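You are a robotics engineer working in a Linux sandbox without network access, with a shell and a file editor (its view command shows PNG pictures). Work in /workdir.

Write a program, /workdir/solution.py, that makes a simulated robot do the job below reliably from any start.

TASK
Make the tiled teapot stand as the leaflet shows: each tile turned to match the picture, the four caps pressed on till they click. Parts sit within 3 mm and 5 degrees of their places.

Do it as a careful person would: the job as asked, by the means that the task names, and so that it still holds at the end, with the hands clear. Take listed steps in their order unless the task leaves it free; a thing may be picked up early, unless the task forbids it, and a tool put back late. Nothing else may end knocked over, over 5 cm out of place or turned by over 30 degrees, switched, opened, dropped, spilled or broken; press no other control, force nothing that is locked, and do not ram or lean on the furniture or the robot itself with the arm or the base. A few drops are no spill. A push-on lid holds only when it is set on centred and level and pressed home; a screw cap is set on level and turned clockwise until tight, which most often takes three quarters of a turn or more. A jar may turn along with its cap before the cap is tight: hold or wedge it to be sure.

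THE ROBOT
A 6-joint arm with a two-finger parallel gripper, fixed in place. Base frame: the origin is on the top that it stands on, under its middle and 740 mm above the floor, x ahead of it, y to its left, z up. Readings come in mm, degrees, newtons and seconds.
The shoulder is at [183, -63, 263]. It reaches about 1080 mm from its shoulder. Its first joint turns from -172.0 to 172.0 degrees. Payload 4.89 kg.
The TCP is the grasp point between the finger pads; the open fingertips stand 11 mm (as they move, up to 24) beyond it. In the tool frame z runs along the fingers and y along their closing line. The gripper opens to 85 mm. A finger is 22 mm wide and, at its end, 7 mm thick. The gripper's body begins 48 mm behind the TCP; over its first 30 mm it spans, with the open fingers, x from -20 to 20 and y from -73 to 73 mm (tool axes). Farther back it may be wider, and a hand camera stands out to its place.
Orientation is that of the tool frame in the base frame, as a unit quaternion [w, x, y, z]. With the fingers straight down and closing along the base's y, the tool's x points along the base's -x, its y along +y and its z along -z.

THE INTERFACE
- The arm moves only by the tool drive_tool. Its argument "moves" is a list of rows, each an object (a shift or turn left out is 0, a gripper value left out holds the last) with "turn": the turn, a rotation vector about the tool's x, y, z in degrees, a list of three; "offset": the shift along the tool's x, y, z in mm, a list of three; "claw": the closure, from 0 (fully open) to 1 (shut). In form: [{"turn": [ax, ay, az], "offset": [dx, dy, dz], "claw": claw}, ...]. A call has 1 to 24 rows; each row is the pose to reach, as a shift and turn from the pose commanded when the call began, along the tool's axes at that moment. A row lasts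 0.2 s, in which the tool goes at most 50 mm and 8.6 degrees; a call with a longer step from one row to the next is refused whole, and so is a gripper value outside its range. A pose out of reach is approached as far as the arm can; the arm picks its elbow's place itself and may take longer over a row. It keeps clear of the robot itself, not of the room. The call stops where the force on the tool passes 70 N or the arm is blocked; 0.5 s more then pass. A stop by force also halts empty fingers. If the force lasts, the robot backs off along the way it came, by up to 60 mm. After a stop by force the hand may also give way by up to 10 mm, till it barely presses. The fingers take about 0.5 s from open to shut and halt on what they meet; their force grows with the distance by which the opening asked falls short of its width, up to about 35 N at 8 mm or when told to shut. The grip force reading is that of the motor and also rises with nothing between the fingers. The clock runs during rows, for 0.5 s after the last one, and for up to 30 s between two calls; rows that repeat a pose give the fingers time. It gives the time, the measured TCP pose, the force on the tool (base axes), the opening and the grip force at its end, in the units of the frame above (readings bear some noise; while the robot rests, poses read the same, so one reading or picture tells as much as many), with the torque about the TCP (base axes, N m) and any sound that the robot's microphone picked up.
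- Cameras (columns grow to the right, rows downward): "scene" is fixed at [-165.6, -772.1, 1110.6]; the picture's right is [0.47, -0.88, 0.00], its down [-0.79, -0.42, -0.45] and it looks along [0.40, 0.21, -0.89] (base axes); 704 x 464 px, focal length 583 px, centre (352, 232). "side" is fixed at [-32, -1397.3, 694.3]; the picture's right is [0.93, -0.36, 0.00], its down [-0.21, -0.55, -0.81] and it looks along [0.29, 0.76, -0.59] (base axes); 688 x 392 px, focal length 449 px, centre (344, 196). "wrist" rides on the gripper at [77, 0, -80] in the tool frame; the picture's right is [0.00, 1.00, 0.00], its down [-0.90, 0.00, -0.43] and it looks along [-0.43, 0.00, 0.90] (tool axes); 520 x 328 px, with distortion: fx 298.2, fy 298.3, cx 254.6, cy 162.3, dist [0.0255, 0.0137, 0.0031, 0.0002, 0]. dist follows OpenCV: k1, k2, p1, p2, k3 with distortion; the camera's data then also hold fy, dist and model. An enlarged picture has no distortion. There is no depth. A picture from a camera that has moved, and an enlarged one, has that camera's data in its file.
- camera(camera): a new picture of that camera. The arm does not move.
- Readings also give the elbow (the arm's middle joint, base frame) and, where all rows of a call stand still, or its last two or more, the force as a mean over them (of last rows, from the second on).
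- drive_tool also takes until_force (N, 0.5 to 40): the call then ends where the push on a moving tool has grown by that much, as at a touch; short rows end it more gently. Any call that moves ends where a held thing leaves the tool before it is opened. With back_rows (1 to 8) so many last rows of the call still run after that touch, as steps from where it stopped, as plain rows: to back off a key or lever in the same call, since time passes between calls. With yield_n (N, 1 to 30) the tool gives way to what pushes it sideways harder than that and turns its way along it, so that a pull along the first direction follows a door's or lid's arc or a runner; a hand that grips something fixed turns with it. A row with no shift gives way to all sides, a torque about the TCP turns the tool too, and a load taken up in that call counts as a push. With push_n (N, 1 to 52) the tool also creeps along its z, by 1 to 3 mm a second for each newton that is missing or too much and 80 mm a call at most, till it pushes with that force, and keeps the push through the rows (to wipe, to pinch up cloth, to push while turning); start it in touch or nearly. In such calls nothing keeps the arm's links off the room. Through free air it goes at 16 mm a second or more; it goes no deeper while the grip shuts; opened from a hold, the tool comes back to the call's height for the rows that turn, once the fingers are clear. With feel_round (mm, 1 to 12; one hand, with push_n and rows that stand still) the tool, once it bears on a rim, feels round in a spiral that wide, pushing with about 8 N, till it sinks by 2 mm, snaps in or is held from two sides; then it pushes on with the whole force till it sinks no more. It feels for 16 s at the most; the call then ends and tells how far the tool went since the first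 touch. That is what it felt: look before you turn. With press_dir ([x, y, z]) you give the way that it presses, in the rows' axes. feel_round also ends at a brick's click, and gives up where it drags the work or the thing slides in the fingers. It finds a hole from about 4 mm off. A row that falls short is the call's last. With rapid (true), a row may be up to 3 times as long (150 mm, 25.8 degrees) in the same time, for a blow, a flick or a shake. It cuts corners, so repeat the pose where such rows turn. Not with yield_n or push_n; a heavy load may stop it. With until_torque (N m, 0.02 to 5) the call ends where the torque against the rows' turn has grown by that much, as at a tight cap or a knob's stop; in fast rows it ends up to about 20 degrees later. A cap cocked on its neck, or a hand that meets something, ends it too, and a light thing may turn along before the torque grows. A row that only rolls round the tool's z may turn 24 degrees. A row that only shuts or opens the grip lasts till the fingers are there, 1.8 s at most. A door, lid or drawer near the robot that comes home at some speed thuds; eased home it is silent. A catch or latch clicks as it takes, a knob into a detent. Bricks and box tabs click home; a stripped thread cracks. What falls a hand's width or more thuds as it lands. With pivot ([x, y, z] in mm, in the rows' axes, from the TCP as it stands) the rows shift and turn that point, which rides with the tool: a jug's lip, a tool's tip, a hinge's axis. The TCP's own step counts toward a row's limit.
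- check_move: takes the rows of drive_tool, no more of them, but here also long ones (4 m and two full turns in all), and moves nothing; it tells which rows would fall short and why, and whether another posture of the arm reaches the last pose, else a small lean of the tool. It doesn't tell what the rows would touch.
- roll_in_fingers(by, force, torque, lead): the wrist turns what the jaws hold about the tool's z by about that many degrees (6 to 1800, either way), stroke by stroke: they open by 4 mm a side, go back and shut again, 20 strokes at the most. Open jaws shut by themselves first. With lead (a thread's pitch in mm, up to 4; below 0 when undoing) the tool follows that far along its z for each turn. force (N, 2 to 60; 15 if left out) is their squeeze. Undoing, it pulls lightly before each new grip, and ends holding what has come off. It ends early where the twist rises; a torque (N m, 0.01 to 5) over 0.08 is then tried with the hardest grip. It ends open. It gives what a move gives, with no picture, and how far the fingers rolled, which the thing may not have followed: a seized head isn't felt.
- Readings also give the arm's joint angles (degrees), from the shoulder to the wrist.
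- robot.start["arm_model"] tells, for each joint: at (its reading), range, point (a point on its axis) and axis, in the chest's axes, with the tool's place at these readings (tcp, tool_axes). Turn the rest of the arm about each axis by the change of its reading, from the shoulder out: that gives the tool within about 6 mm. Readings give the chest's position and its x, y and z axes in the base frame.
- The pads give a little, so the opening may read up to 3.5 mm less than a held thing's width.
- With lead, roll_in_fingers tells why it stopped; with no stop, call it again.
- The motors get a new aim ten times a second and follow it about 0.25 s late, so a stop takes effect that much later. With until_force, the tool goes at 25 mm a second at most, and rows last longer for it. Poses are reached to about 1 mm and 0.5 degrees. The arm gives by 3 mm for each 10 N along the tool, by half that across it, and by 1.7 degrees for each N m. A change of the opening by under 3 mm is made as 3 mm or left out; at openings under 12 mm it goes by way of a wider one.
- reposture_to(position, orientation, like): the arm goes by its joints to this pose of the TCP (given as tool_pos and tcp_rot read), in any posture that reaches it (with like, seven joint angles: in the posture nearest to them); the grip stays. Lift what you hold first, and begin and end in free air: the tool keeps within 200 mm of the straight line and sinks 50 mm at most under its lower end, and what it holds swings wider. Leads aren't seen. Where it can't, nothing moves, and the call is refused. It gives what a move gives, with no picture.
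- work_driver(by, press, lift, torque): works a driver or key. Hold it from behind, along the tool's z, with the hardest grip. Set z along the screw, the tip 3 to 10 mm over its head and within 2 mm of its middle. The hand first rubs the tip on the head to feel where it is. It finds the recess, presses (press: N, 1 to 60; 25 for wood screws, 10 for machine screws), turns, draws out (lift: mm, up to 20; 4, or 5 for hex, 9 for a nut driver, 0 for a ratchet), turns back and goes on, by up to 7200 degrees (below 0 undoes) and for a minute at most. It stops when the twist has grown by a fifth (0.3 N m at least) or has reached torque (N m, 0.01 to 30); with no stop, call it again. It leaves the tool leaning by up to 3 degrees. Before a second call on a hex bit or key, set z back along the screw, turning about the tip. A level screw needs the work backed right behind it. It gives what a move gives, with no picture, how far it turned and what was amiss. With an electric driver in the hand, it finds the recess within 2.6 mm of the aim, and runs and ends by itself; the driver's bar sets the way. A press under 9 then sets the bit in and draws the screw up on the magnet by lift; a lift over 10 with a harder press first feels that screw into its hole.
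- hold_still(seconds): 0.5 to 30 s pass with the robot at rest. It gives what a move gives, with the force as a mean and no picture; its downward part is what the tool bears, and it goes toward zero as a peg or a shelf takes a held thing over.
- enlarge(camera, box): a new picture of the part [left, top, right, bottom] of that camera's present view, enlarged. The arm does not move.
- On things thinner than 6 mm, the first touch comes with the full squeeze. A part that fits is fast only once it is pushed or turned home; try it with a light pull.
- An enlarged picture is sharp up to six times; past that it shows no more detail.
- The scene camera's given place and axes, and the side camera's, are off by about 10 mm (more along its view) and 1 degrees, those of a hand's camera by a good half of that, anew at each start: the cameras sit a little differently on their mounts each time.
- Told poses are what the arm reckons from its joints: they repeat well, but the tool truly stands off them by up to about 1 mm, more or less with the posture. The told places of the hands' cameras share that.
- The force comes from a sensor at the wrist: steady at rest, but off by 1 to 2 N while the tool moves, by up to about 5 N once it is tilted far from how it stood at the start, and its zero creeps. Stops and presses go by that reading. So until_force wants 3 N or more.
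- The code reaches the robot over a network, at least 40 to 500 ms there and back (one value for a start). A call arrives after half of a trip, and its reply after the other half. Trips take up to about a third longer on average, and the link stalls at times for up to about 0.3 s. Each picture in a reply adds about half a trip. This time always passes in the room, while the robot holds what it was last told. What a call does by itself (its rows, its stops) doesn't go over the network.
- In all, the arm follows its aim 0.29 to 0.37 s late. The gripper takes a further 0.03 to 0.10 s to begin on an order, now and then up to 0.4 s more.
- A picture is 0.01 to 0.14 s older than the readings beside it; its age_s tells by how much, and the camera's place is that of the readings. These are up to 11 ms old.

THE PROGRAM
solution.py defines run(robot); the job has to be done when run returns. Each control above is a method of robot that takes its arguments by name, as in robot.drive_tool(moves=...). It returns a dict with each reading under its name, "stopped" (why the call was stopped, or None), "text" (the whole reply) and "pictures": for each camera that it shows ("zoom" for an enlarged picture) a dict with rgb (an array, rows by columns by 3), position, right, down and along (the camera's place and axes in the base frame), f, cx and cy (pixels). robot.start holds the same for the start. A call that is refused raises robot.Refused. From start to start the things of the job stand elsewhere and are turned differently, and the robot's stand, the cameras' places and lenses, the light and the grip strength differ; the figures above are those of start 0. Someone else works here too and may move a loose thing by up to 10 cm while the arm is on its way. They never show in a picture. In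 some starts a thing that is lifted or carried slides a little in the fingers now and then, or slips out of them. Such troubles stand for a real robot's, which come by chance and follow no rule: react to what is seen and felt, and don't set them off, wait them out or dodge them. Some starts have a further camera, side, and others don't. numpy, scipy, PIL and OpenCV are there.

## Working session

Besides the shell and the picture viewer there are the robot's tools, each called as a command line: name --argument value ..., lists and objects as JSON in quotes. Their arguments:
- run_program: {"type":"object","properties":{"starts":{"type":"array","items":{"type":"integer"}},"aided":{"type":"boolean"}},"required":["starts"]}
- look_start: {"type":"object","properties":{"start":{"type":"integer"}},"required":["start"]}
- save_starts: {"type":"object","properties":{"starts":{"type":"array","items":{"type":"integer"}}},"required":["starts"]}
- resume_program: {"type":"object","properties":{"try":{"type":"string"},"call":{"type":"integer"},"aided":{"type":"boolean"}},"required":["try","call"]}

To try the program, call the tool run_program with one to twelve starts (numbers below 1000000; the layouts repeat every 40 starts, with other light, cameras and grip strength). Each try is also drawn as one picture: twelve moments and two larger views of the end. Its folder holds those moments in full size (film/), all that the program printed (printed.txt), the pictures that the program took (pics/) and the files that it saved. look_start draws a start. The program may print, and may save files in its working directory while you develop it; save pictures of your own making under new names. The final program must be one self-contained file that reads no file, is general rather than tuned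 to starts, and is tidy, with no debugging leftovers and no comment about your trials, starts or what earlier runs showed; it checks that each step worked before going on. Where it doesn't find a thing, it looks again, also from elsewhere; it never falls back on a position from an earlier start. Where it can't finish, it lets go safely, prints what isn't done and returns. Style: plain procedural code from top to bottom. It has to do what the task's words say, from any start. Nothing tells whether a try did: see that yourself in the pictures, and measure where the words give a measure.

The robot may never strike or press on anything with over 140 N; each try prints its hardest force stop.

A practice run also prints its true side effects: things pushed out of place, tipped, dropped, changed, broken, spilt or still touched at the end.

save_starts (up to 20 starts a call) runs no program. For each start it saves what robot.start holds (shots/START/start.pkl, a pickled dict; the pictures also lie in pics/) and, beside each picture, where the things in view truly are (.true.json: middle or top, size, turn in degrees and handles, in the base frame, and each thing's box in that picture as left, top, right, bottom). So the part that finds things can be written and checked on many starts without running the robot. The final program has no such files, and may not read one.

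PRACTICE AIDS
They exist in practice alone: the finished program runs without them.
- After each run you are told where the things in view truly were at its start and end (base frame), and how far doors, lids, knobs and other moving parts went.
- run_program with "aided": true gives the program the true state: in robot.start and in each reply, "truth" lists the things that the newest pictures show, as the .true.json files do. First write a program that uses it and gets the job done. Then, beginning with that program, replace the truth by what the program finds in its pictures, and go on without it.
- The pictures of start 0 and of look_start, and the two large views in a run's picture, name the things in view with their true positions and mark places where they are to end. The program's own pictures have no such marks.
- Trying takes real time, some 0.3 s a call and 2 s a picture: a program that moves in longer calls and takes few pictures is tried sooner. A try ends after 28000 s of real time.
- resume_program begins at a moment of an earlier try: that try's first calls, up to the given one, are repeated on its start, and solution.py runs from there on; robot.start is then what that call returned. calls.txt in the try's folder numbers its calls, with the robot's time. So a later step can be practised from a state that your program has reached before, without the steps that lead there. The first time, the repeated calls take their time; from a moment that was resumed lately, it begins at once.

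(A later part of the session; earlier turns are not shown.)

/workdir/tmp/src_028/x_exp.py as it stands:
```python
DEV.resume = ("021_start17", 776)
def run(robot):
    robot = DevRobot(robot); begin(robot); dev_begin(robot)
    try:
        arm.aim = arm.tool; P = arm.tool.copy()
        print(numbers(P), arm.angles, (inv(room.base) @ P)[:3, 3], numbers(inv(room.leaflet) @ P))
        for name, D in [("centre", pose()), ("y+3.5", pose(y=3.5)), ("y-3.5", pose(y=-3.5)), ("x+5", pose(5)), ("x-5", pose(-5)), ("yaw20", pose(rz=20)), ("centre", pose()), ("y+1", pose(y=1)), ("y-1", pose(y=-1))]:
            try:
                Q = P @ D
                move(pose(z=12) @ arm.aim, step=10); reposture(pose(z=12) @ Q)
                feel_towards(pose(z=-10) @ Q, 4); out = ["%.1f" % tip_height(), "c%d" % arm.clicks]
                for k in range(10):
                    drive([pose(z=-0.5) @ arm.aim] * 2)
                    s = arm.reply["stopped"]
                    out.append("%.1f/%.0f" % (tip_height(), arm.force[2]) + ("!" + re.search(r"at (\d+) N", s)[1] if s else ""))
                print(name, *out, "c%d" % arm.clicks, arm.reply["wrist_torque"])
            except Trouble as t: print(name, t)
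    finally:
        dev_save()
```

```bash
cd /workdir && cat src/7_main.py src/x_exp.py src/dev.py build.sh ed.py
```

```text
# ---------------------------------------------------------------- the job

def leaflet_places():
    """The parts' places in the base's frame, in the leaflet's order.

    A part is let go of at its place plus entry, after coming straight down by lift.
    closing is the axis along which there is room for the fingers.
    """
    def place(kind, T, symmetry, lift, closing=None, entry=(0, 0, 0)):
        return SimpleNamespace(kind=kind, pose=T, symmetry=symmetry, lift=lift, closing=closing,
                               entry=np.array(entry, float), seen=None)

    rail_z, tile_z, cap_z = BASE_TOP + 7, BASE_TOP + TILE_THICK / 2, BASE_TOP + 14 + CAP_HALF
    places = [place("rail", pose(0, y, rail_z), 180, 27) for y in (-PIN_AT, PIN_AT)]
    places.append(place("flower tile", pose(z=tile_z), 90, 18))
    for turn, out in ((90, 0), (270, 0), (0, 1), (180, -1)):
        places.append(place("border tile", pose(rz=turn) @ pose(TILE_PITCH, 0, tile_z), 360, 18,
                            abs(out), (3 * out, 0, 0)))
    for turn, out in ((0, 1), (90, -1), (180, -1), (270, 1)):
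        places.append(place("corner tile", pose(rz=turn) @ pose(TILE_PITCH, TILE_PITCH, tile_z), 360, 18,
                            0, (18 * out, 0, 0)))
    places += [place("rail", pose(x, 0, rail_z, rz=90) @ pose(rx=180), 180, 14, entry=(0, 0, 6.5))
               for x in (-PIN_AT, PIN_AT)]
    return places + [place("cap", pose(rz=turn) @ pose(PIN_AT, PIN_AT, cap_z), 15, 15.5) for turn in range(0, 360, 90)]


def begin(robot):
    """Takes in the first readings. The scene camera is aimed at the middle of the work area."""
    start = robot.start
    arm.robot, arm.chest, arm.held = robot, start["chest position"], None
    arm.model = {name: np.array(value, float) for name, value in start["arm_model"].items()}
    arm.hub, arm.side, arm.clicks, arm.adrift = arm.model["point"][0][:2], 1, 0, False
    note(start)
    arm.aim, arm.camera_fix = arm.tool, np.eye(4)
    arm.lens = as_view(start["pictures"]["wrist"])
    arm.camera_mount, arm.pictures = inv(arm.tool) @ arm.lens.told, 1
    eye, along = (np.array(start["pictures"]["scene"][key]) for key in ("position", "along"))
    room.middle = eye - along * eye[2] / along[2]
    room.leaflet, room.base, room.known, room.surveys = None, None, False, 0
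    room.hints, room.bad_grips, room.used_spots = [], [], []
    room.places = leaflet_places()


def let_go():
    """Ends a step that went wrong with an empty hand."""
    if arm.held:
        note(arm.robot.hold_still(seconds=1))
        if arm.width > arm.held.width - 5:
            set_down()
        else:
            add_hint(arm.held.kind, at_height(arm.tool @ arm.held.grip, 10), 3)
            arm.held = None


def next_place():
    return next((place for place in room.places if place.seen is None), None)


def next_step(failures):
    """Does the next thing that the leaflet asks for. Returns False when nothing is left."""
    let_go()
    if not room.known:
        views = survey()
        find_base_and_leaflet(views)
        calibrate()
        room.leaflet = measure("leaflet", room.leaflet, views, 16, LEVEL, fine=8)[0]
        gather_hints(views)
        room.known = True
    place = next_place()
    log("=====", place and place.kind, place and place.pose[:2, 3], dev_state())  # DEV
    if failures > 1 or place is None or place.entry[2]:     # the tiles have to be right before an upper rail goes on
        review(littered=failures > 0 and place is not None)
        place = next_place()
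    if place is not None:
        take_side(place)
        fetch(place)
        arm.clicks = 0
        put_in(place)
        settle(place)
        room.bad_grips, room.used_spots = [], []
    return place is not None


def withdraw(start):
    """Takes the empty hand well clear of the stand."""
    try:
        let_go()
        if not travel(start, OPEN):
            look_at(room.middle, 430, yaws_near(present_yaw()))
    except (Trouble, arm.robot.Refused) as trouble:
        print(f"Not done: taking the hand away, as {trouble}.")


def run(robot):
    robot = DevRobot(robot)  # DEV
    begin(robot)
    start, failures, busy = arm.tool, 0, True
    dev_begin(robot)  # DEV
    while busy and failures < 8 and room.surveys < 12:
        try:
            busy, failures = next_step(failures), 0
        except (Trouble, robot.Refused) as trouble:
            failures += 1
            print(f"A step failed: {trouble}.")
            log("TROUBLE", trouble)  # DEV
        finally:  # DEV
            dev_save()  # DEV
    withdraw(start)
    missing = [place.kind for place in room.places if place.seen is None]
    print("Not done: " + ", ".join(missing or ["the last check"]) if busy else "The stand is finished.")
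DEV.resume = ("028_start54", 664)
def peek(tag):
    take_view()
    t = min([t for t in DEV.shots[-1]["truth"] if "rail" in t["name"]], key=lambda t: length(t["centre"] - arm.tool[:3, 3]))
    print("  ", tag, t["centre"], t["tilt"], )
def release():
    held, arm.held = arm.held, None
    if tilt(arm.aim) > 160 or not DEV.var:
        hold(held.width + 6); move(arm.aim @ pose(z=-30), step=10); return
    _, depth, opening, how = DEV.var
    away = -unit(arm.aim[:3, 2] * (1, 1, 0))
    if how == 0:
        peek("touch")
        hold(held.width + opening); peek("open")
        for k in range(3):
            move(pose(*5 * away) @ arm.aim, step=4); peek("away")
    else:
        path = line(arm.aim, pose(*90 * away + 2 * UP) @ arm.aim, 30.1)
        rows = rows_for(path); rows[how]["claw"] = float(1 - (held.width + opening) / OPEN)
        note(arm.robot.drive_tool(moves=rows)); arm.aim = path[-1]
    move(pose(z=40) @ arm.aim, step=10)
_gp = grasp_pose
def grasp_pose(place, T, frame, pitch):
    g, w = _gp(place, T, frame, pitch)
    return (g @ pose(z=DEV.var[1] - 6) if DEV.var else g), w
def look(kind):
    hint = max([h for h in room.hints if h.kind == kind], key=lambda h: h.score); room.hints = [h for h in room.hints if h is not hint]
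    return examine(kind, hint)
def run(robot):
    robot = DevRobot(robot); begin(robot); dev_begin(robot)
    lower, upper = room.places[0], room.places[12]
    room.hints = [h for h in room.hints if h.kind != "rail"]; add_hint("rail", pose(127, -779, 12, rz=50), 2)
    todo = [(35, 9, 3.2, 0), (40, 8, 3.2, 0), (28, 11, 4, 0), (45, 6, 6, 1), (45, 6, 6, 2), (50, 6, 6, 1), (50, 6, 6, 2)]
    DEV.var = None
    try:
        while True:
            T, views = look("rail")
            if DEV.var: print("RESULT", DEV.var, round(tilt(T)), T[:2, 3])
            if not todo: break
            DEV.var = todo.pop(0) if tilt(T) < 20 else None
            try:
                pick_up(upper if DEV.var else lower, T, views)
            except Trouble as e:
                print(e); let_go(); todo = [DEV.var] * bool(DEV.var) + todo; DEV.var = None; continue
            if DEV.var: arm.held.stance = pose(rx=np.sign(numbers(arm.held.stance)[3]) * DEV.var[0])
            room.used_spots = []
            set_down(); dev_save()
    finally:
        dev_save()
def has_room(held, T, taken):
    middles, radii = hand_balls(T, held.width)
    return (best_posture(T @ pose(z=-120))[0] > 15 and hand_height(T) > -26 and hand_room(T, held.width) > 20
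            and not covers(held.kind, lying_frame(held.kind, T @ held.grip), taken, 36).any()
            and (length(taken[:, None] + 12 * UP - middles) > radii + 20).all())
import pickle, time, os
DEV = SimpleNamespace(shots=[], t0=time.time(), tag="", truth=None, file=None if os.environ.get("OFFLINE") else open("log.txt", "w"))
def log(*a):
    np.set_printoptions(precision=2, suppress=True, linewidth=200)
    print("[%4.0f|%3d]" % (getattr(arm, "reply", {}).get("time_s", 0), len(DEV.shots)), *[round(float(x), 2) if isinstance(x, (float, np.floating)) else x for x in a], file=DEV.file, flush=True)
def dev_note(reply):
    known = ("time_s", "tool_pos", "tcp_rot", "ft_force", "wrist_torque", "grip_width", "grasp_force", "joint angles", "elbow", "joints allow", "chest ", "stops so far")
    extra = [l for l in reply["text"].split("\n") if not l.startswith(known) and "as much as was asked" not in l and "mean" not in l]
    if extra: log("   !!", " | ".join(extra)[:300])
def dev_shot(reply):
    p = dict(reply["pictures"]["zoom"]); p.pop("rgb"); p["jpg"] = cv2.imencode(".jpg", reply["pictures"]["zoom"]["rgb"][:, :, ::-1], [cv2.IMWRITE_JPEG_QUALITY, 95, cv2.IMWRITE_JPEG_SAMPLING_FACTOR, cv2.IMWRITE_JPEG_SAMPLING_FACTOR_444])[1]
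    p.update(T=arm.tool, aim=arm.aim, width=arm.width, tag=DEV.tag, truth=reply.get("truth"), fix=getattr(arm, "camera_fix", None), gains=getattr(room, "gains", None)); DEV.shots.append(p)
def dev_save():
    pickle.dump(DEV.shots, open("shots.pkl", "wb"))
def dev_truth(kind, T):
    tr = [t for t in (DEV.shots[-1].get("truth") or []) if kind in t["name"]] if DEV.shots else []
    if not tr: return ""
    t = min(tr, key=lambda t: length(t["centre"] - T[:3, 3]))
    return "| truth off %s yaw %s tilt %s" % (np.round(T[:3, 3] - t["centre"], 1), t.get("yaw"), t.get("tilt"))
def dev_mark(kind, T):
    if DEV.shots: DEV.shots[-1]["extra"] = (kind, T)
class DevRobot:
    def __init__(self, robot): self.robot, self.calls = robot, 0
    def __getattr__(self, name):
        thing = getattr(self.robot, name)
        if name in ("start", "Refused"): return thing
        def call(**kw):
            self.calls += 1
            return thing(**kw)
        return call
def dev_state():
    a = {k: v for k, v in vars(arm).items() if k not in ("robot", "reply", "lens")}
    a["lens"] = SimpleNamespace(**{k: v for k, v in vars(arm.lens).items() if k not in ("rgb", "light", "clear")})
    r = {k: v for k, v in vars(room).items() if k != "plan"}
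    if not os.path.exists("plan.pkl"): pickle.dump(room.plan, open("plan.pkl", "wb"))
    DEV.states[arm.robot.calls] = pickle.dumps((a, r)); pickle.dump(DEV.states, open("states.pkl", "wb"))
    return "call %d" % arm.robot.calls
DEV.states = {}
def dev_resume(robot, run, call):
    a, r = pickle.loads(pickle.load(open(f"/workdir/runs/{run}/states.pkl", "rb"))[call])
    vars(arm).update(a); vars(room).update(r); room.bad_grips = []; room.used_spots = []; room.plan = pickle.load(open(f"/workdir/runs/{run}/plan.pkl", "rb"))
    arm.robot = DevRobot(robot); arm.robot.calls = call; note(arm.robot.hold_still(seconds=0.5))
def tip_height(): return arm.tool[2, 3] - tip_reach(0)
DEV.resume = None
def dev_begin(robot):
    if DEV.resume: dev_resume(robot.robot, *DEV.resume)
_begin = begin
def begin(robot):
    if DEV.resume:
        robot = SimpleNamespace(start=pickle.load(open("/workdir/shots/%d/start.pkl" % (int(DEV.resume[0].split("start")[1]) % 40), "rb")))
    _begin(robot)
#!/bin/bash
# ./build.sh dev [extra] | final
cd /workdir
if [ "$1" = final ]; then cat src/[0-9]_*.py | grep -v '# DEV$' > solution.py; else cat src/[0-9]_*.py src/dev.py $2 > solution.py; fi
python -m py_compile solution.py && wc -l solution.py
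import sys
def rep(n,a,b,cnt=1):
    import glob
    p=glob.glob(f'/workdir/src/{n}*.py')[0]; s=open(p).read()
    assert s.count(a)>=1,("not found",n,a[:70])
    assert cnt==0 or s.count(a)==cnt,("count",s.count(a),a[:70])
    open(p,'w').write(s.replace(a,b))
def fn(n,name,new):
    import glob,re
    p=glob.glob(f'/workdir/src/{n}*.py')[0]; s=open(p).read()
    a=s.index(f"\ndef {name}(")+1; m=re.search(r"\n\n\n\S",s[a:]); b=a+m.start()+1 if m else len(s)
    open(p,'w').write(s[:a]+new.strip("\n")+"\n"+s[b:] if new else s[:a]+s[b:].lstrip("\n"))
```

```bash
cd /workdir && cat src/3_vision.py src/4_spot.py
```

```text
# ---------------------------------------------------------------- pictures

def as_view(picture):
    """A picture of the hand camera with its lens, its told pose and the hand's state."""
    axes = np.transpose([picture["right"], picture["down"], picture["along"]])
    view = SimpleNamespace(rgb=np.asarray(picture["rgb"], np.float32), focal=picture["f"],
                           centre=np.array([picture["cx"], picture["cy"]]) - 0.5,
                           told=pose(*picture["position"], *Rotation.from_matrix(axes).as_rotvec(degrees=True)))
    view.size = np.array(view.rgb.shape[1::-1])
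    view.light = (view.rgb + 6) ** 2.2
    view.clear = np.pad(np.ones(view.size[::-1] - 4, np.uint8), 2)
    for points in finger_bodies(arm.width):
        hide(view, apply(arm.tool, points))
    return view


def camera_of(view):
    return view.told @ arm.camera_fix


def project(view, points, camera=None):
    """The pixels at which points are seen, and the pixels to the mm there."""
    local = apply(inv(camera_of(view) if camera is None else camera), points)
    scale = view.focal / np.maximum(local[..., 2], 5)
    return local[..., :2] * scale[..., None] + view.centre, scale


def hide(view, points):
    """Leaves what lies behind a convex body out of all that is measured in a view."""
    cv2.fillConvexPoly(view.clear, cv2.convexHull(project(view, points)[0].round().astype(np.int32)), 0)


def sample(image, pixels):
    return cv2.remap(image, pixels.astype(np.float32), None, cv2.INTER_LINEAR, borderMode=cv2.BORDER_REPLICATE)


def take_view(points=None, margin=6.0, of_held=False):
    """A new picture from the hand camera, enlarged round the points if any are given."""
    lens = SimpleNamespace(**{**vars(arm.lens), "told": arm.tool @ arm.camera_mount})
    low, size = np.zeros(2), lens.size
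    if points is not None:
        pixels, scale = project(lens, points)
        low = np.clip(pixels.min(0) - margin * scale.max(), 0, lens.size)
        high = np.clip(pixels.max(0) + margin * scale.max(), 0, lens.size)
        size = lens.size * max(1 / 6, *((high - low) / lens.size))
        low = np.clip((low + high - size) / 2, 0, lens.size - size)
    reply = arm.robot.enlarge(camera="wrist", box=[int(round(edge)) for edge in (*low, *(low + size))])
    dev_shot(reply)  # DEV
    view = as_view(reply["pictures"]["zoom"])
    arm.pictures += 1       # the camera's told place on the hand is averaged over all pictures
    arm.camera_mount = arm.camera_mount @ pose(*numbers(inv(lens.told) @ view.told) / arm.pictures)
    arm.tool = view.told @ inv(arm.camera_mount)
    if arm.held and not of_held:
        half = half_size(arm.held.kind) + 2
        hide(view, apply(arm.tool @ arm.held.grip, box_corners(-half, half)))
    return view


# ---------------------------------------------------------------- measuring a pose by edges

def visible_edges(kind, T, view):
    """The edges that a view should show of a thing at T, in rows like those of markings."""
    eye = apply(inv(T), camera_of(view)[:3, 3])
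    marks = markings(kind)
    rows = [marks[unit(eye - marks[:, :3])[:, 2] * np.where(marks[:, 2] < 0, -1, 1) > 0.3]]
    pieces = [(points[cv2.convexHull(project(view, apply(T, points))[0].astype(np.float32),
                                     clockwise=True, returnPoints=False).ravel()], material)
              for points, material in bodies(kind) if material is not None]
    for ring, material in pieces:
        points, ways = walk_round(ring, max(np.sqrt(length(np.ptp(ring, axis=0))) / 5, 2.5 * length(eye) / view.focal))
        outer = np.ones(len(points), bool)
        for other, other_material in pieces:
            if other_material is material and other is not ring:
                border = project(view, apply(T, other))[0].astype(np.float32)
                outer &= [cv2.pointPolygonTest(border, pixel, True) < 0.5
                          for pixel in project(view, apply(T, points))[0]]
        rows.append(np.c_[points, ways, np.tile(material, (len(points), 1))][outer])
    return np.vstack(rows)


def find_edges(edges, T, view, reach):
    """Seeks these edges of a thing at T in a view, up to reach mm to either side."""
    points, ways, colours = np.split(edges, 3, axis=1)
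    pixels, scale = project(view, apply(T, points))
    along = unit(project(view, apply(T, points + 0.1 * ways))[0] - pixels)
    outward = along[:, ::-1] * (-1, 1)
    step = max(0.5, reach * np.median(scale) / 14)
    offsets = step * np.arange(-20, 21)
    track = pixels[:, None] + offsets[:, None] * outward[:, None]
    soft = cv2.GaussianBlur(view.light, (0, 0), min(step + 0.3, 6))
    light = sum(sample(soft, track + 2 * k * step * along[:, None]) for k in range(-2, 3))

    shade = (np.log(light) * colours[:, None]).sum(2) / 2.2
    drop = -gaussian_filter1d(shade, 1.5, axis=1, order=1)
    clear = cv2.erode(sample(view.clear, track), np.ones((1, 9), np.uint8)) > 0
    peak = clear & (drop >= np.roll(drop, 1, axis=1)) & (drop >= np.roll(drop, -1, axis=1))
    nearness = np.exp(-(offsets / max(1.5, reach * np.median(scale))) ** 2)
    best = (np.sqrt(np.maximum(drop, 0)) * peak * nearness)[:, 6:-6].argmax(1) + 6
    around = np.arange(len(best))[:, None], best[:, None] + np.arange(-6, 7)

    window = light[around]
    slope = np.maximum((np.diff(window, axis=1) * (window[:, -1:] - window[:, :1])).sum(2), 0).astype(float) ** 2
    shift = offsets[best] + step * slope @ np.arange(-5.5, 6) / (slope.sum(1) + 1e-9)
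    seen = clear[:, 20]
    found = seen & peak[around][:, 6] & (shade[around][:, 0] - shade[around][:, -1] > 1)
    return SimpleNamespace(view=view, points=points[found], outward=outward[found], scale=scale[found],
                           pixels=(pixels + shift[:, None] * outward)[found], seen=seen.sum(), total=len(seen))


def edge_misses(edge_sets, T, change):
    """How far (mm) found edges lie off a thing at T, with T and the camera changed a little."""
    return np.concatenate([
        ((project(e.view, apply(T @ pose(*change[:6]), e.points), camera_of(e.view) @ pose(*change[6:]))[0]
          - e.pixels) * e.outward).sum(1) / e.scale for e in edge_sets])


def without_glare(view):
    """The view with white patches, where a cap mirrors a lamp, painted like brass."""
    white = np.uint8(cv2.GaussianBlur(view.rgb.min(2), (0, 0), 1) > 232)
    glare = cv2.connectedComponents(np.pad(white, 1, constant_values=1))[1][1:-1, 1:-1, None] > 1
    return SimpleNamespace(**{**vars(view), "light": view.light * np.where(glare, np.float32((1, 1, 0.2)), 1)})


def measure(kind, T, views, reach, slack, camera_slack=(0,) * 6, fine=0.6):
    """Fits a thing, guessed to be within reach mm of T, to its edges in the views.

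    slack is how far each shift and turn of T may be off. Returns the pose and the
    share of the thing's edges that are seen where they should be. With camera_slack
    it also corrects the camera's place on the hand.
    """
    if kind == "cap":
        views = [without_glare(view) for view in views]
    change = np.zeros(12)
    slack = np.r_[slack, camera_slack]
    free = np.flatnonzero(slack)
    for stage in np.geomspace(reach, fine, 3 + int(1.5 * np.log2(reach / fine))):
        guess = T @ pose(*change[:6])
        edge_sets = [find_edges(edges, guess, view, stage) for view in views
                     if len(edges := visible_edges(kind, guess, view))]
        scale = np.concatenate([[]] + [e.scale for e in edge_sets])
        if len(scale) < 15:
            return T, 0.0
        blur = np.hypot(stage / 4, 0.3 / scale)
        misses = edge_misses(edge_sets, T, change)
        J = np.transpose([(edge_misses(edge_sets, T, change + 0.01 * nudge) - misses) / 0.01
                          for nudge in np.eye(12)[free]])
        for _ in range(6):
            weighted = J.T * 40 * len(views) / len(misses) / (blur ** 2 + misses ** 2)
            change[free] -= np.linalg.solve(weighted @ J + np.diag(slack[free] ** -2.0),
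                                            weighted @ misses + change[free] / slack[free] ** 2)
            misses = edge_misses(edge_sets, T, change)
        arm.camera_fix = arm.camera_fix @ pose(*change[6:])
        change[6:] = 0
    expected = sum(max(e.seen, 0.25 * e.total) for e in edge_sets)
    DEV.last = edge_sets, misses  # DEV
    return T @ pose(*change[:6]), np.sum(np.abs(misses) < np.hypot(fine / 2, 0.7 / scale)) / expected


# ---------------------------------------------------------------- spotting things

CELL = 2.0                 # the size of a pixel in a plan view


def plan_view(views, middle, radius, z):
    """The views laid onto the level plane at height z, as if seen from straight above."""
    steps = np.arange(-radius, radius + 1, CELL)
    places = np.dstack(np.meshgrid(middle[0] + steps, middle[1] + steps, z))
    rgb, weight = 0, 0
    for view in views:
        pixels = project(view, places)[0]
        steepness = unit(camera_of(view)[:3, 3] - places)[..., 2]
        share = sample(view.clear, pixels) * (steepness > 0.62) * steepness ** 12
        shrink = CELL * view.focal / (camera_of(view)[2, 3] - z)
        rgb = rgb + share[..., None] * sample(cv2.GaussianBlur(view.rgb, (0, 0), 0.35 * shrink), pixels)
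        weight = weight + share
    rgb = (rgb / (weight[..., None] + 1e-9)).astype(np.float32)
    shades = np.where(weight[..., None] > 0, np.log(rgb + 10), np.nan).astype(np.float32)
    return SimpleNamespace(places=places, rgb=rgb, shades=shades, known=weight > 0)


def outline_probes(kind):
    """Pairs of points just inside and outside a thing's outline."""
    if kind == "leaflet":
        return [((6, y), (-8, y)) for y in np.linspace(-200, 200, 21)]
    if kind == "cap":
        return [(3 * ray, 16 * ray) for ray in disc(0, 0, 1)[::6]]
    if kind == "base":
        side = [((90, y), (106, y)) for y in np.linspace(-80, 80, 6)]
        return np.r_[side, np.flip(side, 2), np.negative(side), -np.flip(side, 2)]
    side = [((x, 3), (x, 17)) for x in np.linspace(-80, 80, 9)] + [((84, y), (99, y)) for y in (-3, 3)]
    return np.r_[side, np.negative(side)]


def outline_scores(kind, plan):
    """For each heading, how well a thing's outline fits at each place of a plan view."""
    probes = outline_probes(kind)
    layer = cv2.GaussianBlur(plan.shades @ np.float32(bodies(kind)[0][1]), (3, 3), 1) / 2
    size, rim = len(layer), 110
    layer = np.pad(layer, rim, constant_values=np.nan)
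    for yaw in range(0, {"leaflet": 360, "base": 90, "rail": 180, "cap": 1}[kind], 3):
        cells = np.round(probes @ pose(rz=yaw)[:2, :2].T / CELL).astype(int) + rim
        score = np.zeros((size, size), np.float32)
        for (x0, y0), (x1, y1) in cells:
            step = layer[y0:y0 + size, x0:x0 + size] - layer[y1:y1 + size, x1:x1 + size]
            score += cv2.patchNaNs(step, 0).clip(-1, 1)
        if kind == "leaflet":       # it faces the base
            behind, beside = np.moveaxis((plan.places - room.middle)[..., :2] @ pose(rz=yaw)[:2, :2], 2, 0)
            score *= (behind > 90) & (np.abs(beside) < 260)
        yield yaw, score / len(cells)


def pattern_scores(kind, plan):
    """For each heading, how well a tile's pattern matches at each place of a plan view."""
    cells = CELL * np.dstack(np.meshgrid(np.arange(-12, 13), np.arange(-12, 13)))
    inside = (length(cells) < 24.5).astype(np.float32)
    emphasis = np.eye(3, dtype=np.float32) - 0.17
    picture = plan.rgb @ emphasis
    spread = cv2.filter2D(picture ** 2, -1, inside) - cv2.filter2D(picture, -1, inside) ** 2 / inside.sum()
    spread = np.sqrt(spread.sum(2) + 12 ** 2 * inside.sum())
    whole = cv2.filter2D(plan.known.astype(np.float32), -1, inside) > 0.95 * inside.sum()
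    face = cv2.GaussianBlur(tile_face(kind), (0, 0), 13) @ emphasis
    for yaw in range(0, 90 if kind == "flower tile" else 360, 9):
        pattern = sample(face, cells @ pose(rz=yaw)[:2, :2] * 10 + 319.5)
        pattern = (pattern - pattern[inside > 0].mean(0)) * inside[..., None]
        match = cv2.matchTemplate(picture, pattern / np.linalg.norm(pattern), cv2.TM_CCORR)
        yield yaw, np.pad(match, 12) * whole / spread


def covers(kind, T, places, margin):
    """Whether places lie within a margin of a thing at T, seen from above."""
    return (np.abs(apply(inv(pose(*T[:3, 3], rz=heading(T))), places)) < half_size(kind) + margin)[..., :2].all(-1)


def spot(kind, plan, least=0.55):
    """Rough poses of the things of a kind in a plan view, as (score, pose), the best first."""
    best, yaws = np.zeros((2, *plan.known.shape), np.float32)
    for yaw, score in (pattern_scores if kind in TILES else outline_scores)(kind, plan):
        score = cv2.GaussianBlur(score, (0, 0), 0.5 if kind in TILES else 1.2)
        yaws[score > best] = yaw
        best = np.maximum(best, score)
    found = []
    while best.max() > least and len(found) < 12:
        cell = np.unravel_index(best.argmax(), best.shape)
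        T = pose(*plan.places[cell], rz=yaws[cell])
        found.append((best[cell], T))
        best[covers(kind, T, plan.places, 8)] = 0
    return found
```

```bash
cd /workdir && cat src/5_look.py; cat off.py; cat lg; cat show.py
```

```text
# ---------------------------------------------------------------- looking round

LEVEL = (20, 20, 0, 0, 0, 5)     # the slack of a thing that stands flat on the table
SIDEWAYS = (1, 1, 1, 0, 0, 0)    # the slack for the small errors of a single view
LYING_AT = {"rail": 14, "cap": 9, **dict.fromkeys(TILES, 20)}     # usual height of what is spotted


def yaws_near(yaw, step=30):
    return sorted(yaw + np.arange(-180, 180, step), key=lambda other: abs(other - yaw))


def present_yaw():
    return yaw_and_lean(arm.aim)[0]


def look_at(point, distance, yaws, sideways=0.0):
    """Brings the hand camera this far from a point, at the first yaw that the arm can get to."""
    in_view = apply(arm.camera_mount @ arm.camera_fix, (sideways, -0.06 * distance, distance))
    axis = np.cross(UP, unit(to_easy_reach(point)))
    for lean, yaw in sorted(product((0, 10, 20, 30), enumerate(yaws)), key=lambda way: way[0] + 2.5 * way[1][0]):
        T = downward(point, yaw[1], lean * axis) @ pose(*-in_view)
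        if room.leaflet is None:
            T = at_height(T, max(T[2, 3], SURVEY_Z))
        if hand_room(T, OPEN) > 10 and travel(T, None if arm.held else OPEN):
            return True
    return False


def survey():
    """Pictures of the whole work area from above; from other places at each call."""
    room.surveys += 1
    arm.side = 1
    DEV.tag = "survey"  # DEV
    first = bearing(arm.aim[:3, 3] - room.middle) + 17 * room.surveys
    views = []
    for radius, turns in ((400, range(0, 360, 36)), (130, range(315, 0, -90))):
        for turn in turns:
            point = apply(pose(*room.middle, rz=first + turn), (radius, 0, 0))
            point += max(0, 270 - reach_of(point)) * unit(to_easy_reach(point))
            if look_at(point, 430, yaws_near(first + turn + 180, 45)):
                views.append(take_view())
    if not views:
        raise Trouble("the hand camera cannot be brought over the table")
    return views


def find_base_and_leaflet(views):
    """Finds the base, and the leaflet on its stand, which the arm has to keep clear of.

    The base's x axis is made to point away from one who reads the leaflet.
    """
    def best_fit(kind, z, radius):
        fits = [(score, *measure(kind, at_height(T, z), views, 30, LEVEL, fine=10))
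                for score, T in spot(kind, plan_view(views, room.middle, radius, 7), 0.5)[:4]]
        score, T, quality = max(fits, key=lambda fit: fit[0] + fit[2], default=(0, None, 0))
        log(kind, [(round(float(s), 2), round(float(q), 2)) for s, _, q in fits], numbers(T) if quality else None)  # DEV
        if score + quality < 0.85:
            raise Trouble(f"the {kind} is not to be seen")
        return T

    base = best_fit("base", 0, 450)
    room.middle = base[:3, 3]
    if room.leaflet is None:
        room.leaflet = best_fit("leaflet", 6, 500)
    away = heading(room.leaflet if room.base is None else room.base)
    room.base = pose(*room.middle, rz=away + wrap(heading(base) - away, 90))


def without_fitted(view, kinds=PARTS):
    """The view with the parts of these kinds that are in the stand left out."""
    view = SimpleNamespace(**{**vars(view), "clear": view.clear.copy()})
    for place in room.places:
        if place.seen is not None and place.kind in kinds:
            hide(view, shell(place.kind, room.base @ place.seen))
    return view


def base_views(yaw, distance, aim=(0, 0), sideways=0.0):
    """A picture of the base without what is on it, or none. aim is taken from the camera's side."""
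    DEV.tag = "base"  # DEV
    point = apply(pose(*room.base[:3, 3], rz=yaw), (*aim, BASE_TOP))
    if not look_at(point, distance, yaws_near(yaw), sideways):
        return []
    return [without_fitted(take_view(shell("base", room.base), 15))]


def corner_views(yaw):
    """A picture of a corner of the base, from low enough for a held part to fall harmlessly."""
    return base_views(yaw, 175, (50, 70))


def measure_base(reach):
    """Measures the base from all four sides."""
    views = [view for yaw in square_yaw() + np.arange(0, 360, 90) for view in corner_views(yaw)]
    T, quality = measure("base", room.base, views, reach, LEVEL)
    if quality < 0.5:
        room.known = False
        raise Trouble("the base is no longer where it was seen")
    room.base = T


def calibrate():
    """Finds how the camera sits on the hand, from pictures of the base from all sides."""
    far, near, old_fix = [], [], arm.camera_fix
    for yaw in square_yaw() + np.arange(0, 360, 90):
        far += base_views(yaw, 320, sideways=-80) + base_views(yaw, 320, sideways=80)
        near += corner_views(yaw)
    for views, reach, camera_slack in ((far + near, 25, (7, 7, 7, 1, 1, 1)), (near, 1.5, (1, 1, 0, 0, 0, 0))):
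        room.base, quality = measure("base", room.base, views, reach, LEVEL, camera_slack)
        log("calibrated", numbers(room.base), quality, numbers(arm.camera_fix), len(views))  # DEV
        if quality < 0.55:
            arm.camera_fix = old_fix
            raise Trouble("the pictures of the base do not agree")


def square_yaw():
    """The yaw nearest to the present one that is square to the base."""
    return present_yaw() + wrap(heading(room.base) - present_yaw(), 90)


def is_fitted(kind, T):
    """Whether a part at about T is one that is already in its place."""
    return any(apart(T, room.base @ place.seen) < 11 and T[2, 3] < place.seen[2, 3] + 6
               and abs(wrap(heading(T) - heading(room.base @ place.seen), place.symmetry)) < 20
               for place in room.places if place.kind == kind and place.seen is not None)


def spot_loose(kind, view, middle, radius):
    """Like spot, for the parts in a view that are not yet fitted."""
    view = without_fitted(view, [] if kind in TILES else [kind])
    hide(view, shell("leaflet", room.leaflet))
    doubt = {"rail": 0, "cap": 0.3}.get(kind, 0.1)     # much on the stand looks like a cap or a tile
    return [(score - doubt * covers("base", room.base, T[:3, 3], 12), T)
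            for score, T in spot(kind, plan_view([view], middle, radius, LYING_AT[kind]), 0.6)
            if not is_fitted(kind, T)]


def add_hint(kind, T, score):
    """Notes where a part of a kind may lie. A score of 2 is for one that has been measured."""
    rivals = [hint for hint in room.hints if hint.kind == kind and apart(hint.pose, T) < 14]
    if all(hint.score <= score for hint in rivals):
        room.hints = [hint for hint in room.hints if all(hint is not rival for rival in rivals)]
        room.hints.append(SimpleNamespace(kind=kind, pose=T, score=score))


def gather_hints(views):
    """Notes what the survey's pictures show of loose parts and of free table."""
    room.hints = []
    wanted = {place.kind for place in room.places if place.seen is None}
    for view, kind in product(views, wanted):
        for score, T in spot_loose(kind, view, apply(camera_of(view), 400 * UP), 330):
            add_hint(kind, T, score)
    room.plan = plan_view(views, room.middle, 560, 0)


def ways_to_lie(kind):
    """The ways in which a part may lie, as poses from the rough one, with the slack of each."""
    if kind in TILES:
        return [(pose(0, 0, 0, *lean, 0) @ pose(z=-TILE_THICK / 2), (6, 6, 6, 10, 10, 8))
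                for lean in [(0, 0), *disc(0, 0, 17)[::12]]]
    if kind == "rail":
        return [(pose(rx=roll), (8, 6, 6, 0.3, 3, 3)) for roll in (0, 35, 90, 180, 270, 325)]
    rolls = [(0, 0), (0, 180), *product(range(0, 360, 45), (40, 90))]
    return [(pose(rz=yaw) @ pose(ry=roll), (5, 5, 5, *[12 if roll % 180 else 2] * 2, 0)) for yaw, roll in rolls]


def bore_facing(T, view):
    """How squarely the end of a cap at T that should have the bore faces the camera."""
    return -unit(apply(inv(T), camera_of(view)[:3, 3]))[2]


def shows_bore(T, view):
    """Whether a view shows the bore's sharp rim where a cap at T should have it."""
    T = measure("cap", T, [view], 2, SIDEWAYS)[0]
    circles = apply(T, [lifted(disc(0, 0, radius), -CAP_HALF) for radius in np.linspace(2.4, 6.4, 11)])
    shades = np.log(sample(cv2.GaussianBlur(view.rgb, (0, 0), 1), project(view, circles)[0]).mean(2) + 10)
    rim, face = (np.median(steps.max(0)) for steps in np.split(np.abs(np.diff(shades, axis=0)), [6]))
    log("   bore", rim, face, bore_facing(T, view))  # DEV
    return rim > 2.5 * face + 0.02


def measure_cap(T, views):
    """Tells the ends of a cap apart, whose outline fits T. Returns its pose and the quality."""
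    ways = [measure("cap", T @ pose(rx=turn), views, 3, (3, 3, 3, 3, 3, 0), fine=1.2)[0] for turn in (0, 180)]
    with_bore = [T for T in ways if any(shows_bore(T, view) for view in views if bore_facing(T, view) > 0.3)]
    T = min(with_bore or ways, key=lambda T: max(bore_facing(T, view) for view in views))
    quality = np.mean([measure("cap", T, [view], 2, SIDEWAYS)[1] for view in views])
    for ground in (0, BOARD_TOP):
        if abs(T[2, 2]) > 0.99 and abs(T[2, 3] - CAP_HALF - ground) < 3:
            T = pose(*T[:2, 3], ground + CAP_HALF, rx=180 * (T[2, 2] < 0))
    return T, quality


def measure_loose(kind, rough, views):
    """The pose of a loose part that best explains the views, and its quality."""
    def evidence(fit):
        return fit[1] * (sum(len(visible_edges(kind, fit[0], view)) for view in views) if kind == "rail" else 1)

    for home in (room.base @ place.pose for place in room.places if place.kind == kind == "rail"):
        if covers(kind, home, rough[:3, 3], 6) and abs(home[:3, 0] @ rough[:3, 0]) > 0.99:      # it hangs on the pins
            views = [without_fitted(view, [kind]) for view in views]
            return measure(kind, pose(z=3) @ home, views, 4, (0, 0, 3, 0, 3, 0), fine=2)
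    sight = (camera_of(views[0]) - rough)[:3, 3]
    rises = (8, 16, 24) if covers("base", room.base, rough[:3, 3], 0) else (0,)
    fits = [measure(kind, pose(*rise * sight / sight[2]) @ rough @ lie, views, 6, slack)
            for rise in rises for lie, slack in ways_to_lie(kind)]
    log("   lies", [(round(tilt(T)), round(float(q), 2), round(evidence((T, q)))) for T, q in sorted(fits, key=evidence)[::-1][:7]])  # DEV
    T, quality = max(fits, key=evidence)
    return measure_cap(T, views) if kind == "cap" else (T, quality)


def examine(kind, hint):
    """Looks closely where a part may lie. Returns its pose and the pictures, or None."""
    def promise(one):
        score, T = one
        return score - min(apart(T, hint.pose), 40) / 200 - 0.15 * sum(apart(T, other) < 15 for other in tried)

    DEV.tag = "examine " + kind  # DEV
    yaw, tried = present_yaw(), []
    if kind == "rail":
        yaw += wrap(heading(hint.pose) + 90 - yaw, 180)
    for _ in range(3 if hint.score > 0.78 or reach_of(hint.pose[:3, 3]) < 250 else 1):
        if not look_at(hint.pose[:3, 3], 210, yaws_near(yaw), -40):
            return None
        yaw = present_yaw()
        found = spot_loose(kind, take_view(), hint.pose[:3, 3], 200)
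        log("examine", kind, hint.pose[:3, 3], round(float(hint.score), 2), [(round(float(s), 2), round(apart(T, hint.pose))) for s, T in found][:5])  # DEV
        if found:
            rough = max(found, key=promise)[1]
            tried.append(rough)
            views = [take_view(shell(kind, rough), 22)]
            # From one side alone, a cap's outline leaves open which way it leans.
            for turn, sideways in ((120, -40), (240, -40)) if kind == "cap" else ((0, 50),):
                if look_at(rough[:3, 3], 210, yaws_near(yaw + turn), sideways):
                    views.append(take_view(shell(kind, rough), 22))
            T, quality = measure_loose(kind, rough, views)
            log("   ->", T[:3, 3], "yaw", heading(T), "tilt", tilt(T), "q", quality, dev_truth(kind, T)); dev_mark(kind, T); DEV.shots[-1]["rough"] = rough, len(views)  # DEV
            if quality > 0.6 and not is_fitted(kind, T):
                for score, other in found:
                    if other is not rough and (score > 0.9 or apart(other, hint.pose) < 14):
                        add_hint(kind, other, score)
                return T, views
        yaw += 150 if kind == "rail" else 100
    return None


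def upset(T, place):
    """By what angle a part at T has to be turned over for its place."""
    return abs(tilt(T) - tilt(place.pose))


def find_part(place):
    """Finds a loose part for a place; if possible one that litters the stand or lies the right way up."""
    def suits(T, angle=50):
        return upset(T, place) < angle or covers("base", room.base, T[:3, 3], 20)

    def promise(hint):
        return hint.score if hint.score < 2 or suits(hint.pose) else 0.78 - upset(hint.pose, place) / 1e4

    for search in range(3):
        if search:
            gather_hints(survey())
        for _ in range(14):
            hints = [hint for hint in room.hints if hint.kind == place.kind]
            if place.kind == "rail" and search < 2:
                hints = [hint for hint in hints if hint.score != 2 or suits(hint.pose, 130)]
            if not hints:
                break
            hint = max(hints, key=promise)
            room.hints = [other for other in room.hints if other is not hint]
            found = examine(place.kind, hint)
            if found:
                add_hint(place.kind, found[0], 2)
                if suits(found[0]) or (hint.score == 2 and apart(found[0], hint.pose) < 14):
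                    return found
    raise Trouble(f"no {place.kind} is to be found")


def greenness(plan):
    return cv2.GaussianBlur(plan.shades[..., 1] - plan.shades[..., 0], (5, 5), 1.5)


def table_greenness():
    """How green the survey's pictures show the table round the base."""
    places = room.plan.places
    rim = covers("base", room.base, places, 30) & ~covers("base", room.base, places, 10)
    return np.nanmedian(greenness(room.plan)[rim])


def free_spots():
    """Spots in easy reach where the survey showed bare table, the best first, with the taken places round each."""
    places = room.plan.places
    bare = (greenness(room.plan) > table_greenness() - 0.09) & ~covers("base", room.base, places, 20)
    bare[[0, -1]] = bare[:, [0, -1]] = False
    space = CELL * cv2.distanceTransform(np.uint8(bare), cv2.DIST_L2, 5)
    headroom = obstacle_distance(places + 60 * UP)
    awkward = length(to_easy_reach(places)) + length(places - room.middle) / 3
    merit = np.minimum(space, 160) + 0.5 * np.minimum(headroom, 280) - 0.3 * awkward
    merit -= 20 * sum(length(places - used) < 80 for used in room.used_spots)
    merit[(space < 55) | (apply(inv(room.leaflet), places)[..., 0] > -60)] = -np.inf
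    merit[(reach_of(places) < 320) | (reach_of(places) > (850 if arm.side > 0 else 570))] = -np.inf
    while merit.max() > -np.inf:
        middle = places[np.unravel_index(merit.argmax(), merit.shape)]
        merit[length(places - middle) < 60] = -np.inf
        if any(best_posture(downward(middle + TRAVEL_Z * UP, yaw))[0] > 25 for yaw in (0, 180)):
            yield middle, places[~bare & (length(places - middle) < 200)]


def taken_now(middle, radius):
    """Looks anew at the table round a spot. Returns the places there that are not bare."""
    DEV.tag = "free"  # DEV
    aims = apply(pose(*middle, rz=present_yaw()), [(0.4 * radius, 60, 0), (-0.4 * radius, -60, 0)])
    views = [take_view() for aim in aims if look_at(aim, 190, yaws_near(present_yaw()))]
    if not views:
        return middle[None]
    plan = plan_view(views, middle, radius, 0)
    green = greenness(plan)
    log("free spot", middle, table_greenness(), np.nanmin(green), np.nanmedian(green))  # DEV
    return plan.places[green < max(np.nanmedian(green), table_greenness() - 0.05) - 0.12]
"""offline helpers"""
import os,glob,pickle,sys,time
os.environ["OFFLINE"]="1"
for f in sorted(glob.glob('/workdir/src/[0-9]_*.py'))+['/workdir/src/dev.py']: exec(compile(open(f).read(),f,'exec'),globals())
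from mont import mont
np.set_printoptions(precision=2,suppress=True,linewidth=200)
arm.clicks=0; arm.camera_fix=np.eye(4); room.leaflet=None
def load(run):
    S=pickle.load(open(sorted(glob.glob('/workdir/runs/'+run+'/shots.pkl'))[0],'rb')); V=[]
    for s in S:
        if 'rgb' not in s: s['rgb']=cv2.imdecode(s['jpg'],1)[:,:,::-1]
        arm.camera_fix=s['fix'] if s.get('fix') is not None else np.eye(4); arm.tool=s['T']; arm.width=s.get('width',s.get('grip',85))
        v=as_view(s); v.tag=s.get('tag'); v.truth=s.get('truth'); v.T=s['T']; v.fix=s.get('fix'); v.width=arm.width; v.extra=s.get('extra'); V.append(v)
    return V
def bgr(v,shade=True):
    im=v.rgb[:,:,::-1].astype(np.uint8).copy()
    if shade:
        c,_=cv2.findContours(v.clear,cv2.RETR_LIST,cv2.CHAIN_APPROX_SIMPLE); cv2.drawContours(im,c,-1,(255,255,0),1)
    return im
def draw(im,kind,T,v,col=(255,0,255),found=False):
    e=visible_edges(kind,T,v)
    for p in project(v,apply(T,e[:,:3]))[0]:
        if 0<=p[0]<im.shape[1]-1 and 0<=p[1]<im.shape[0]-1: im[int(round(p[1])),int(round(p[0]))]=col
    if found:
        E=find_edges(e,T,v,0.6); m=edge_misses([E],T,np.zeros(12))
        for p,n,r in zip(E.pixels,E.outward,m): cv2.line(im,tuple(p.round().astype(int)),tuple((p-n*np.clip(r,-.6,.6)*40).round().astype(int)),(0,0,255) if abs(r)>.3 else (0,255,0),1)
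    return im
def truepose(t):
    k=t['name']; k={'frame rail':'rail','corner cap':'cap','slate base':'base'}.get(k,k)
    y=t.get('yaw',0)-{'border tile':90,'corner tile':180}.get(k,0); c=list(t['centre'])
    if k=='base': c[2]=0
    return k,pose(*c,rz=y)@pose(rx=180 if t['tilt']>150 else 0)
def restore(run,call=None):
    S=pickle.load(open(f'/workdir/runs/{run}/states.pkl','rb')); a,r=pickle.loads(S[call or max(S)])
    vars(arm).update(a); vars(room).update(r); arm.hub=arm.model["point"][0][:2]; arm.side=a.get("side",1); room.bad_grips=[]; room.used_spots=[]; return sorted(S)
#!/bin/bash
# lg RUN t0 t1 [width]
grep -v -e 'check:' -e '  lies' -e anchor -e '!! stops so far' runs/$1/log.txt | awk -F'[][|]' -v a=$2 -v b=$3 '$2+0>=a && $2+0<=b' | sed 's/  */ /g' | uniq | cut -c1-${4:-170}
"""python show.py RUN 'indices' cols scale [found]"""
from off import *
V=load(sys.argv[1]+'*'); idx=[i for i in eval(sys.argv[2]) if i<len(V)]; ims=[]
for i in idx:
    v=V[i]; arm.camera_fix=v.fix if v.fix is not None else np.eye(4); im=bgr(v)
    if v.extra is not None and len(sys.argv)>5: draw(im,*v.extra,v,found=sys.argv[5]=='f')
    ims.append(im)
mont(ims,'tmp/a.png',int(sys.argv[3]),float(sys.argv[4]),[f"{i} {V[i].tag}" for i in idx])
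```

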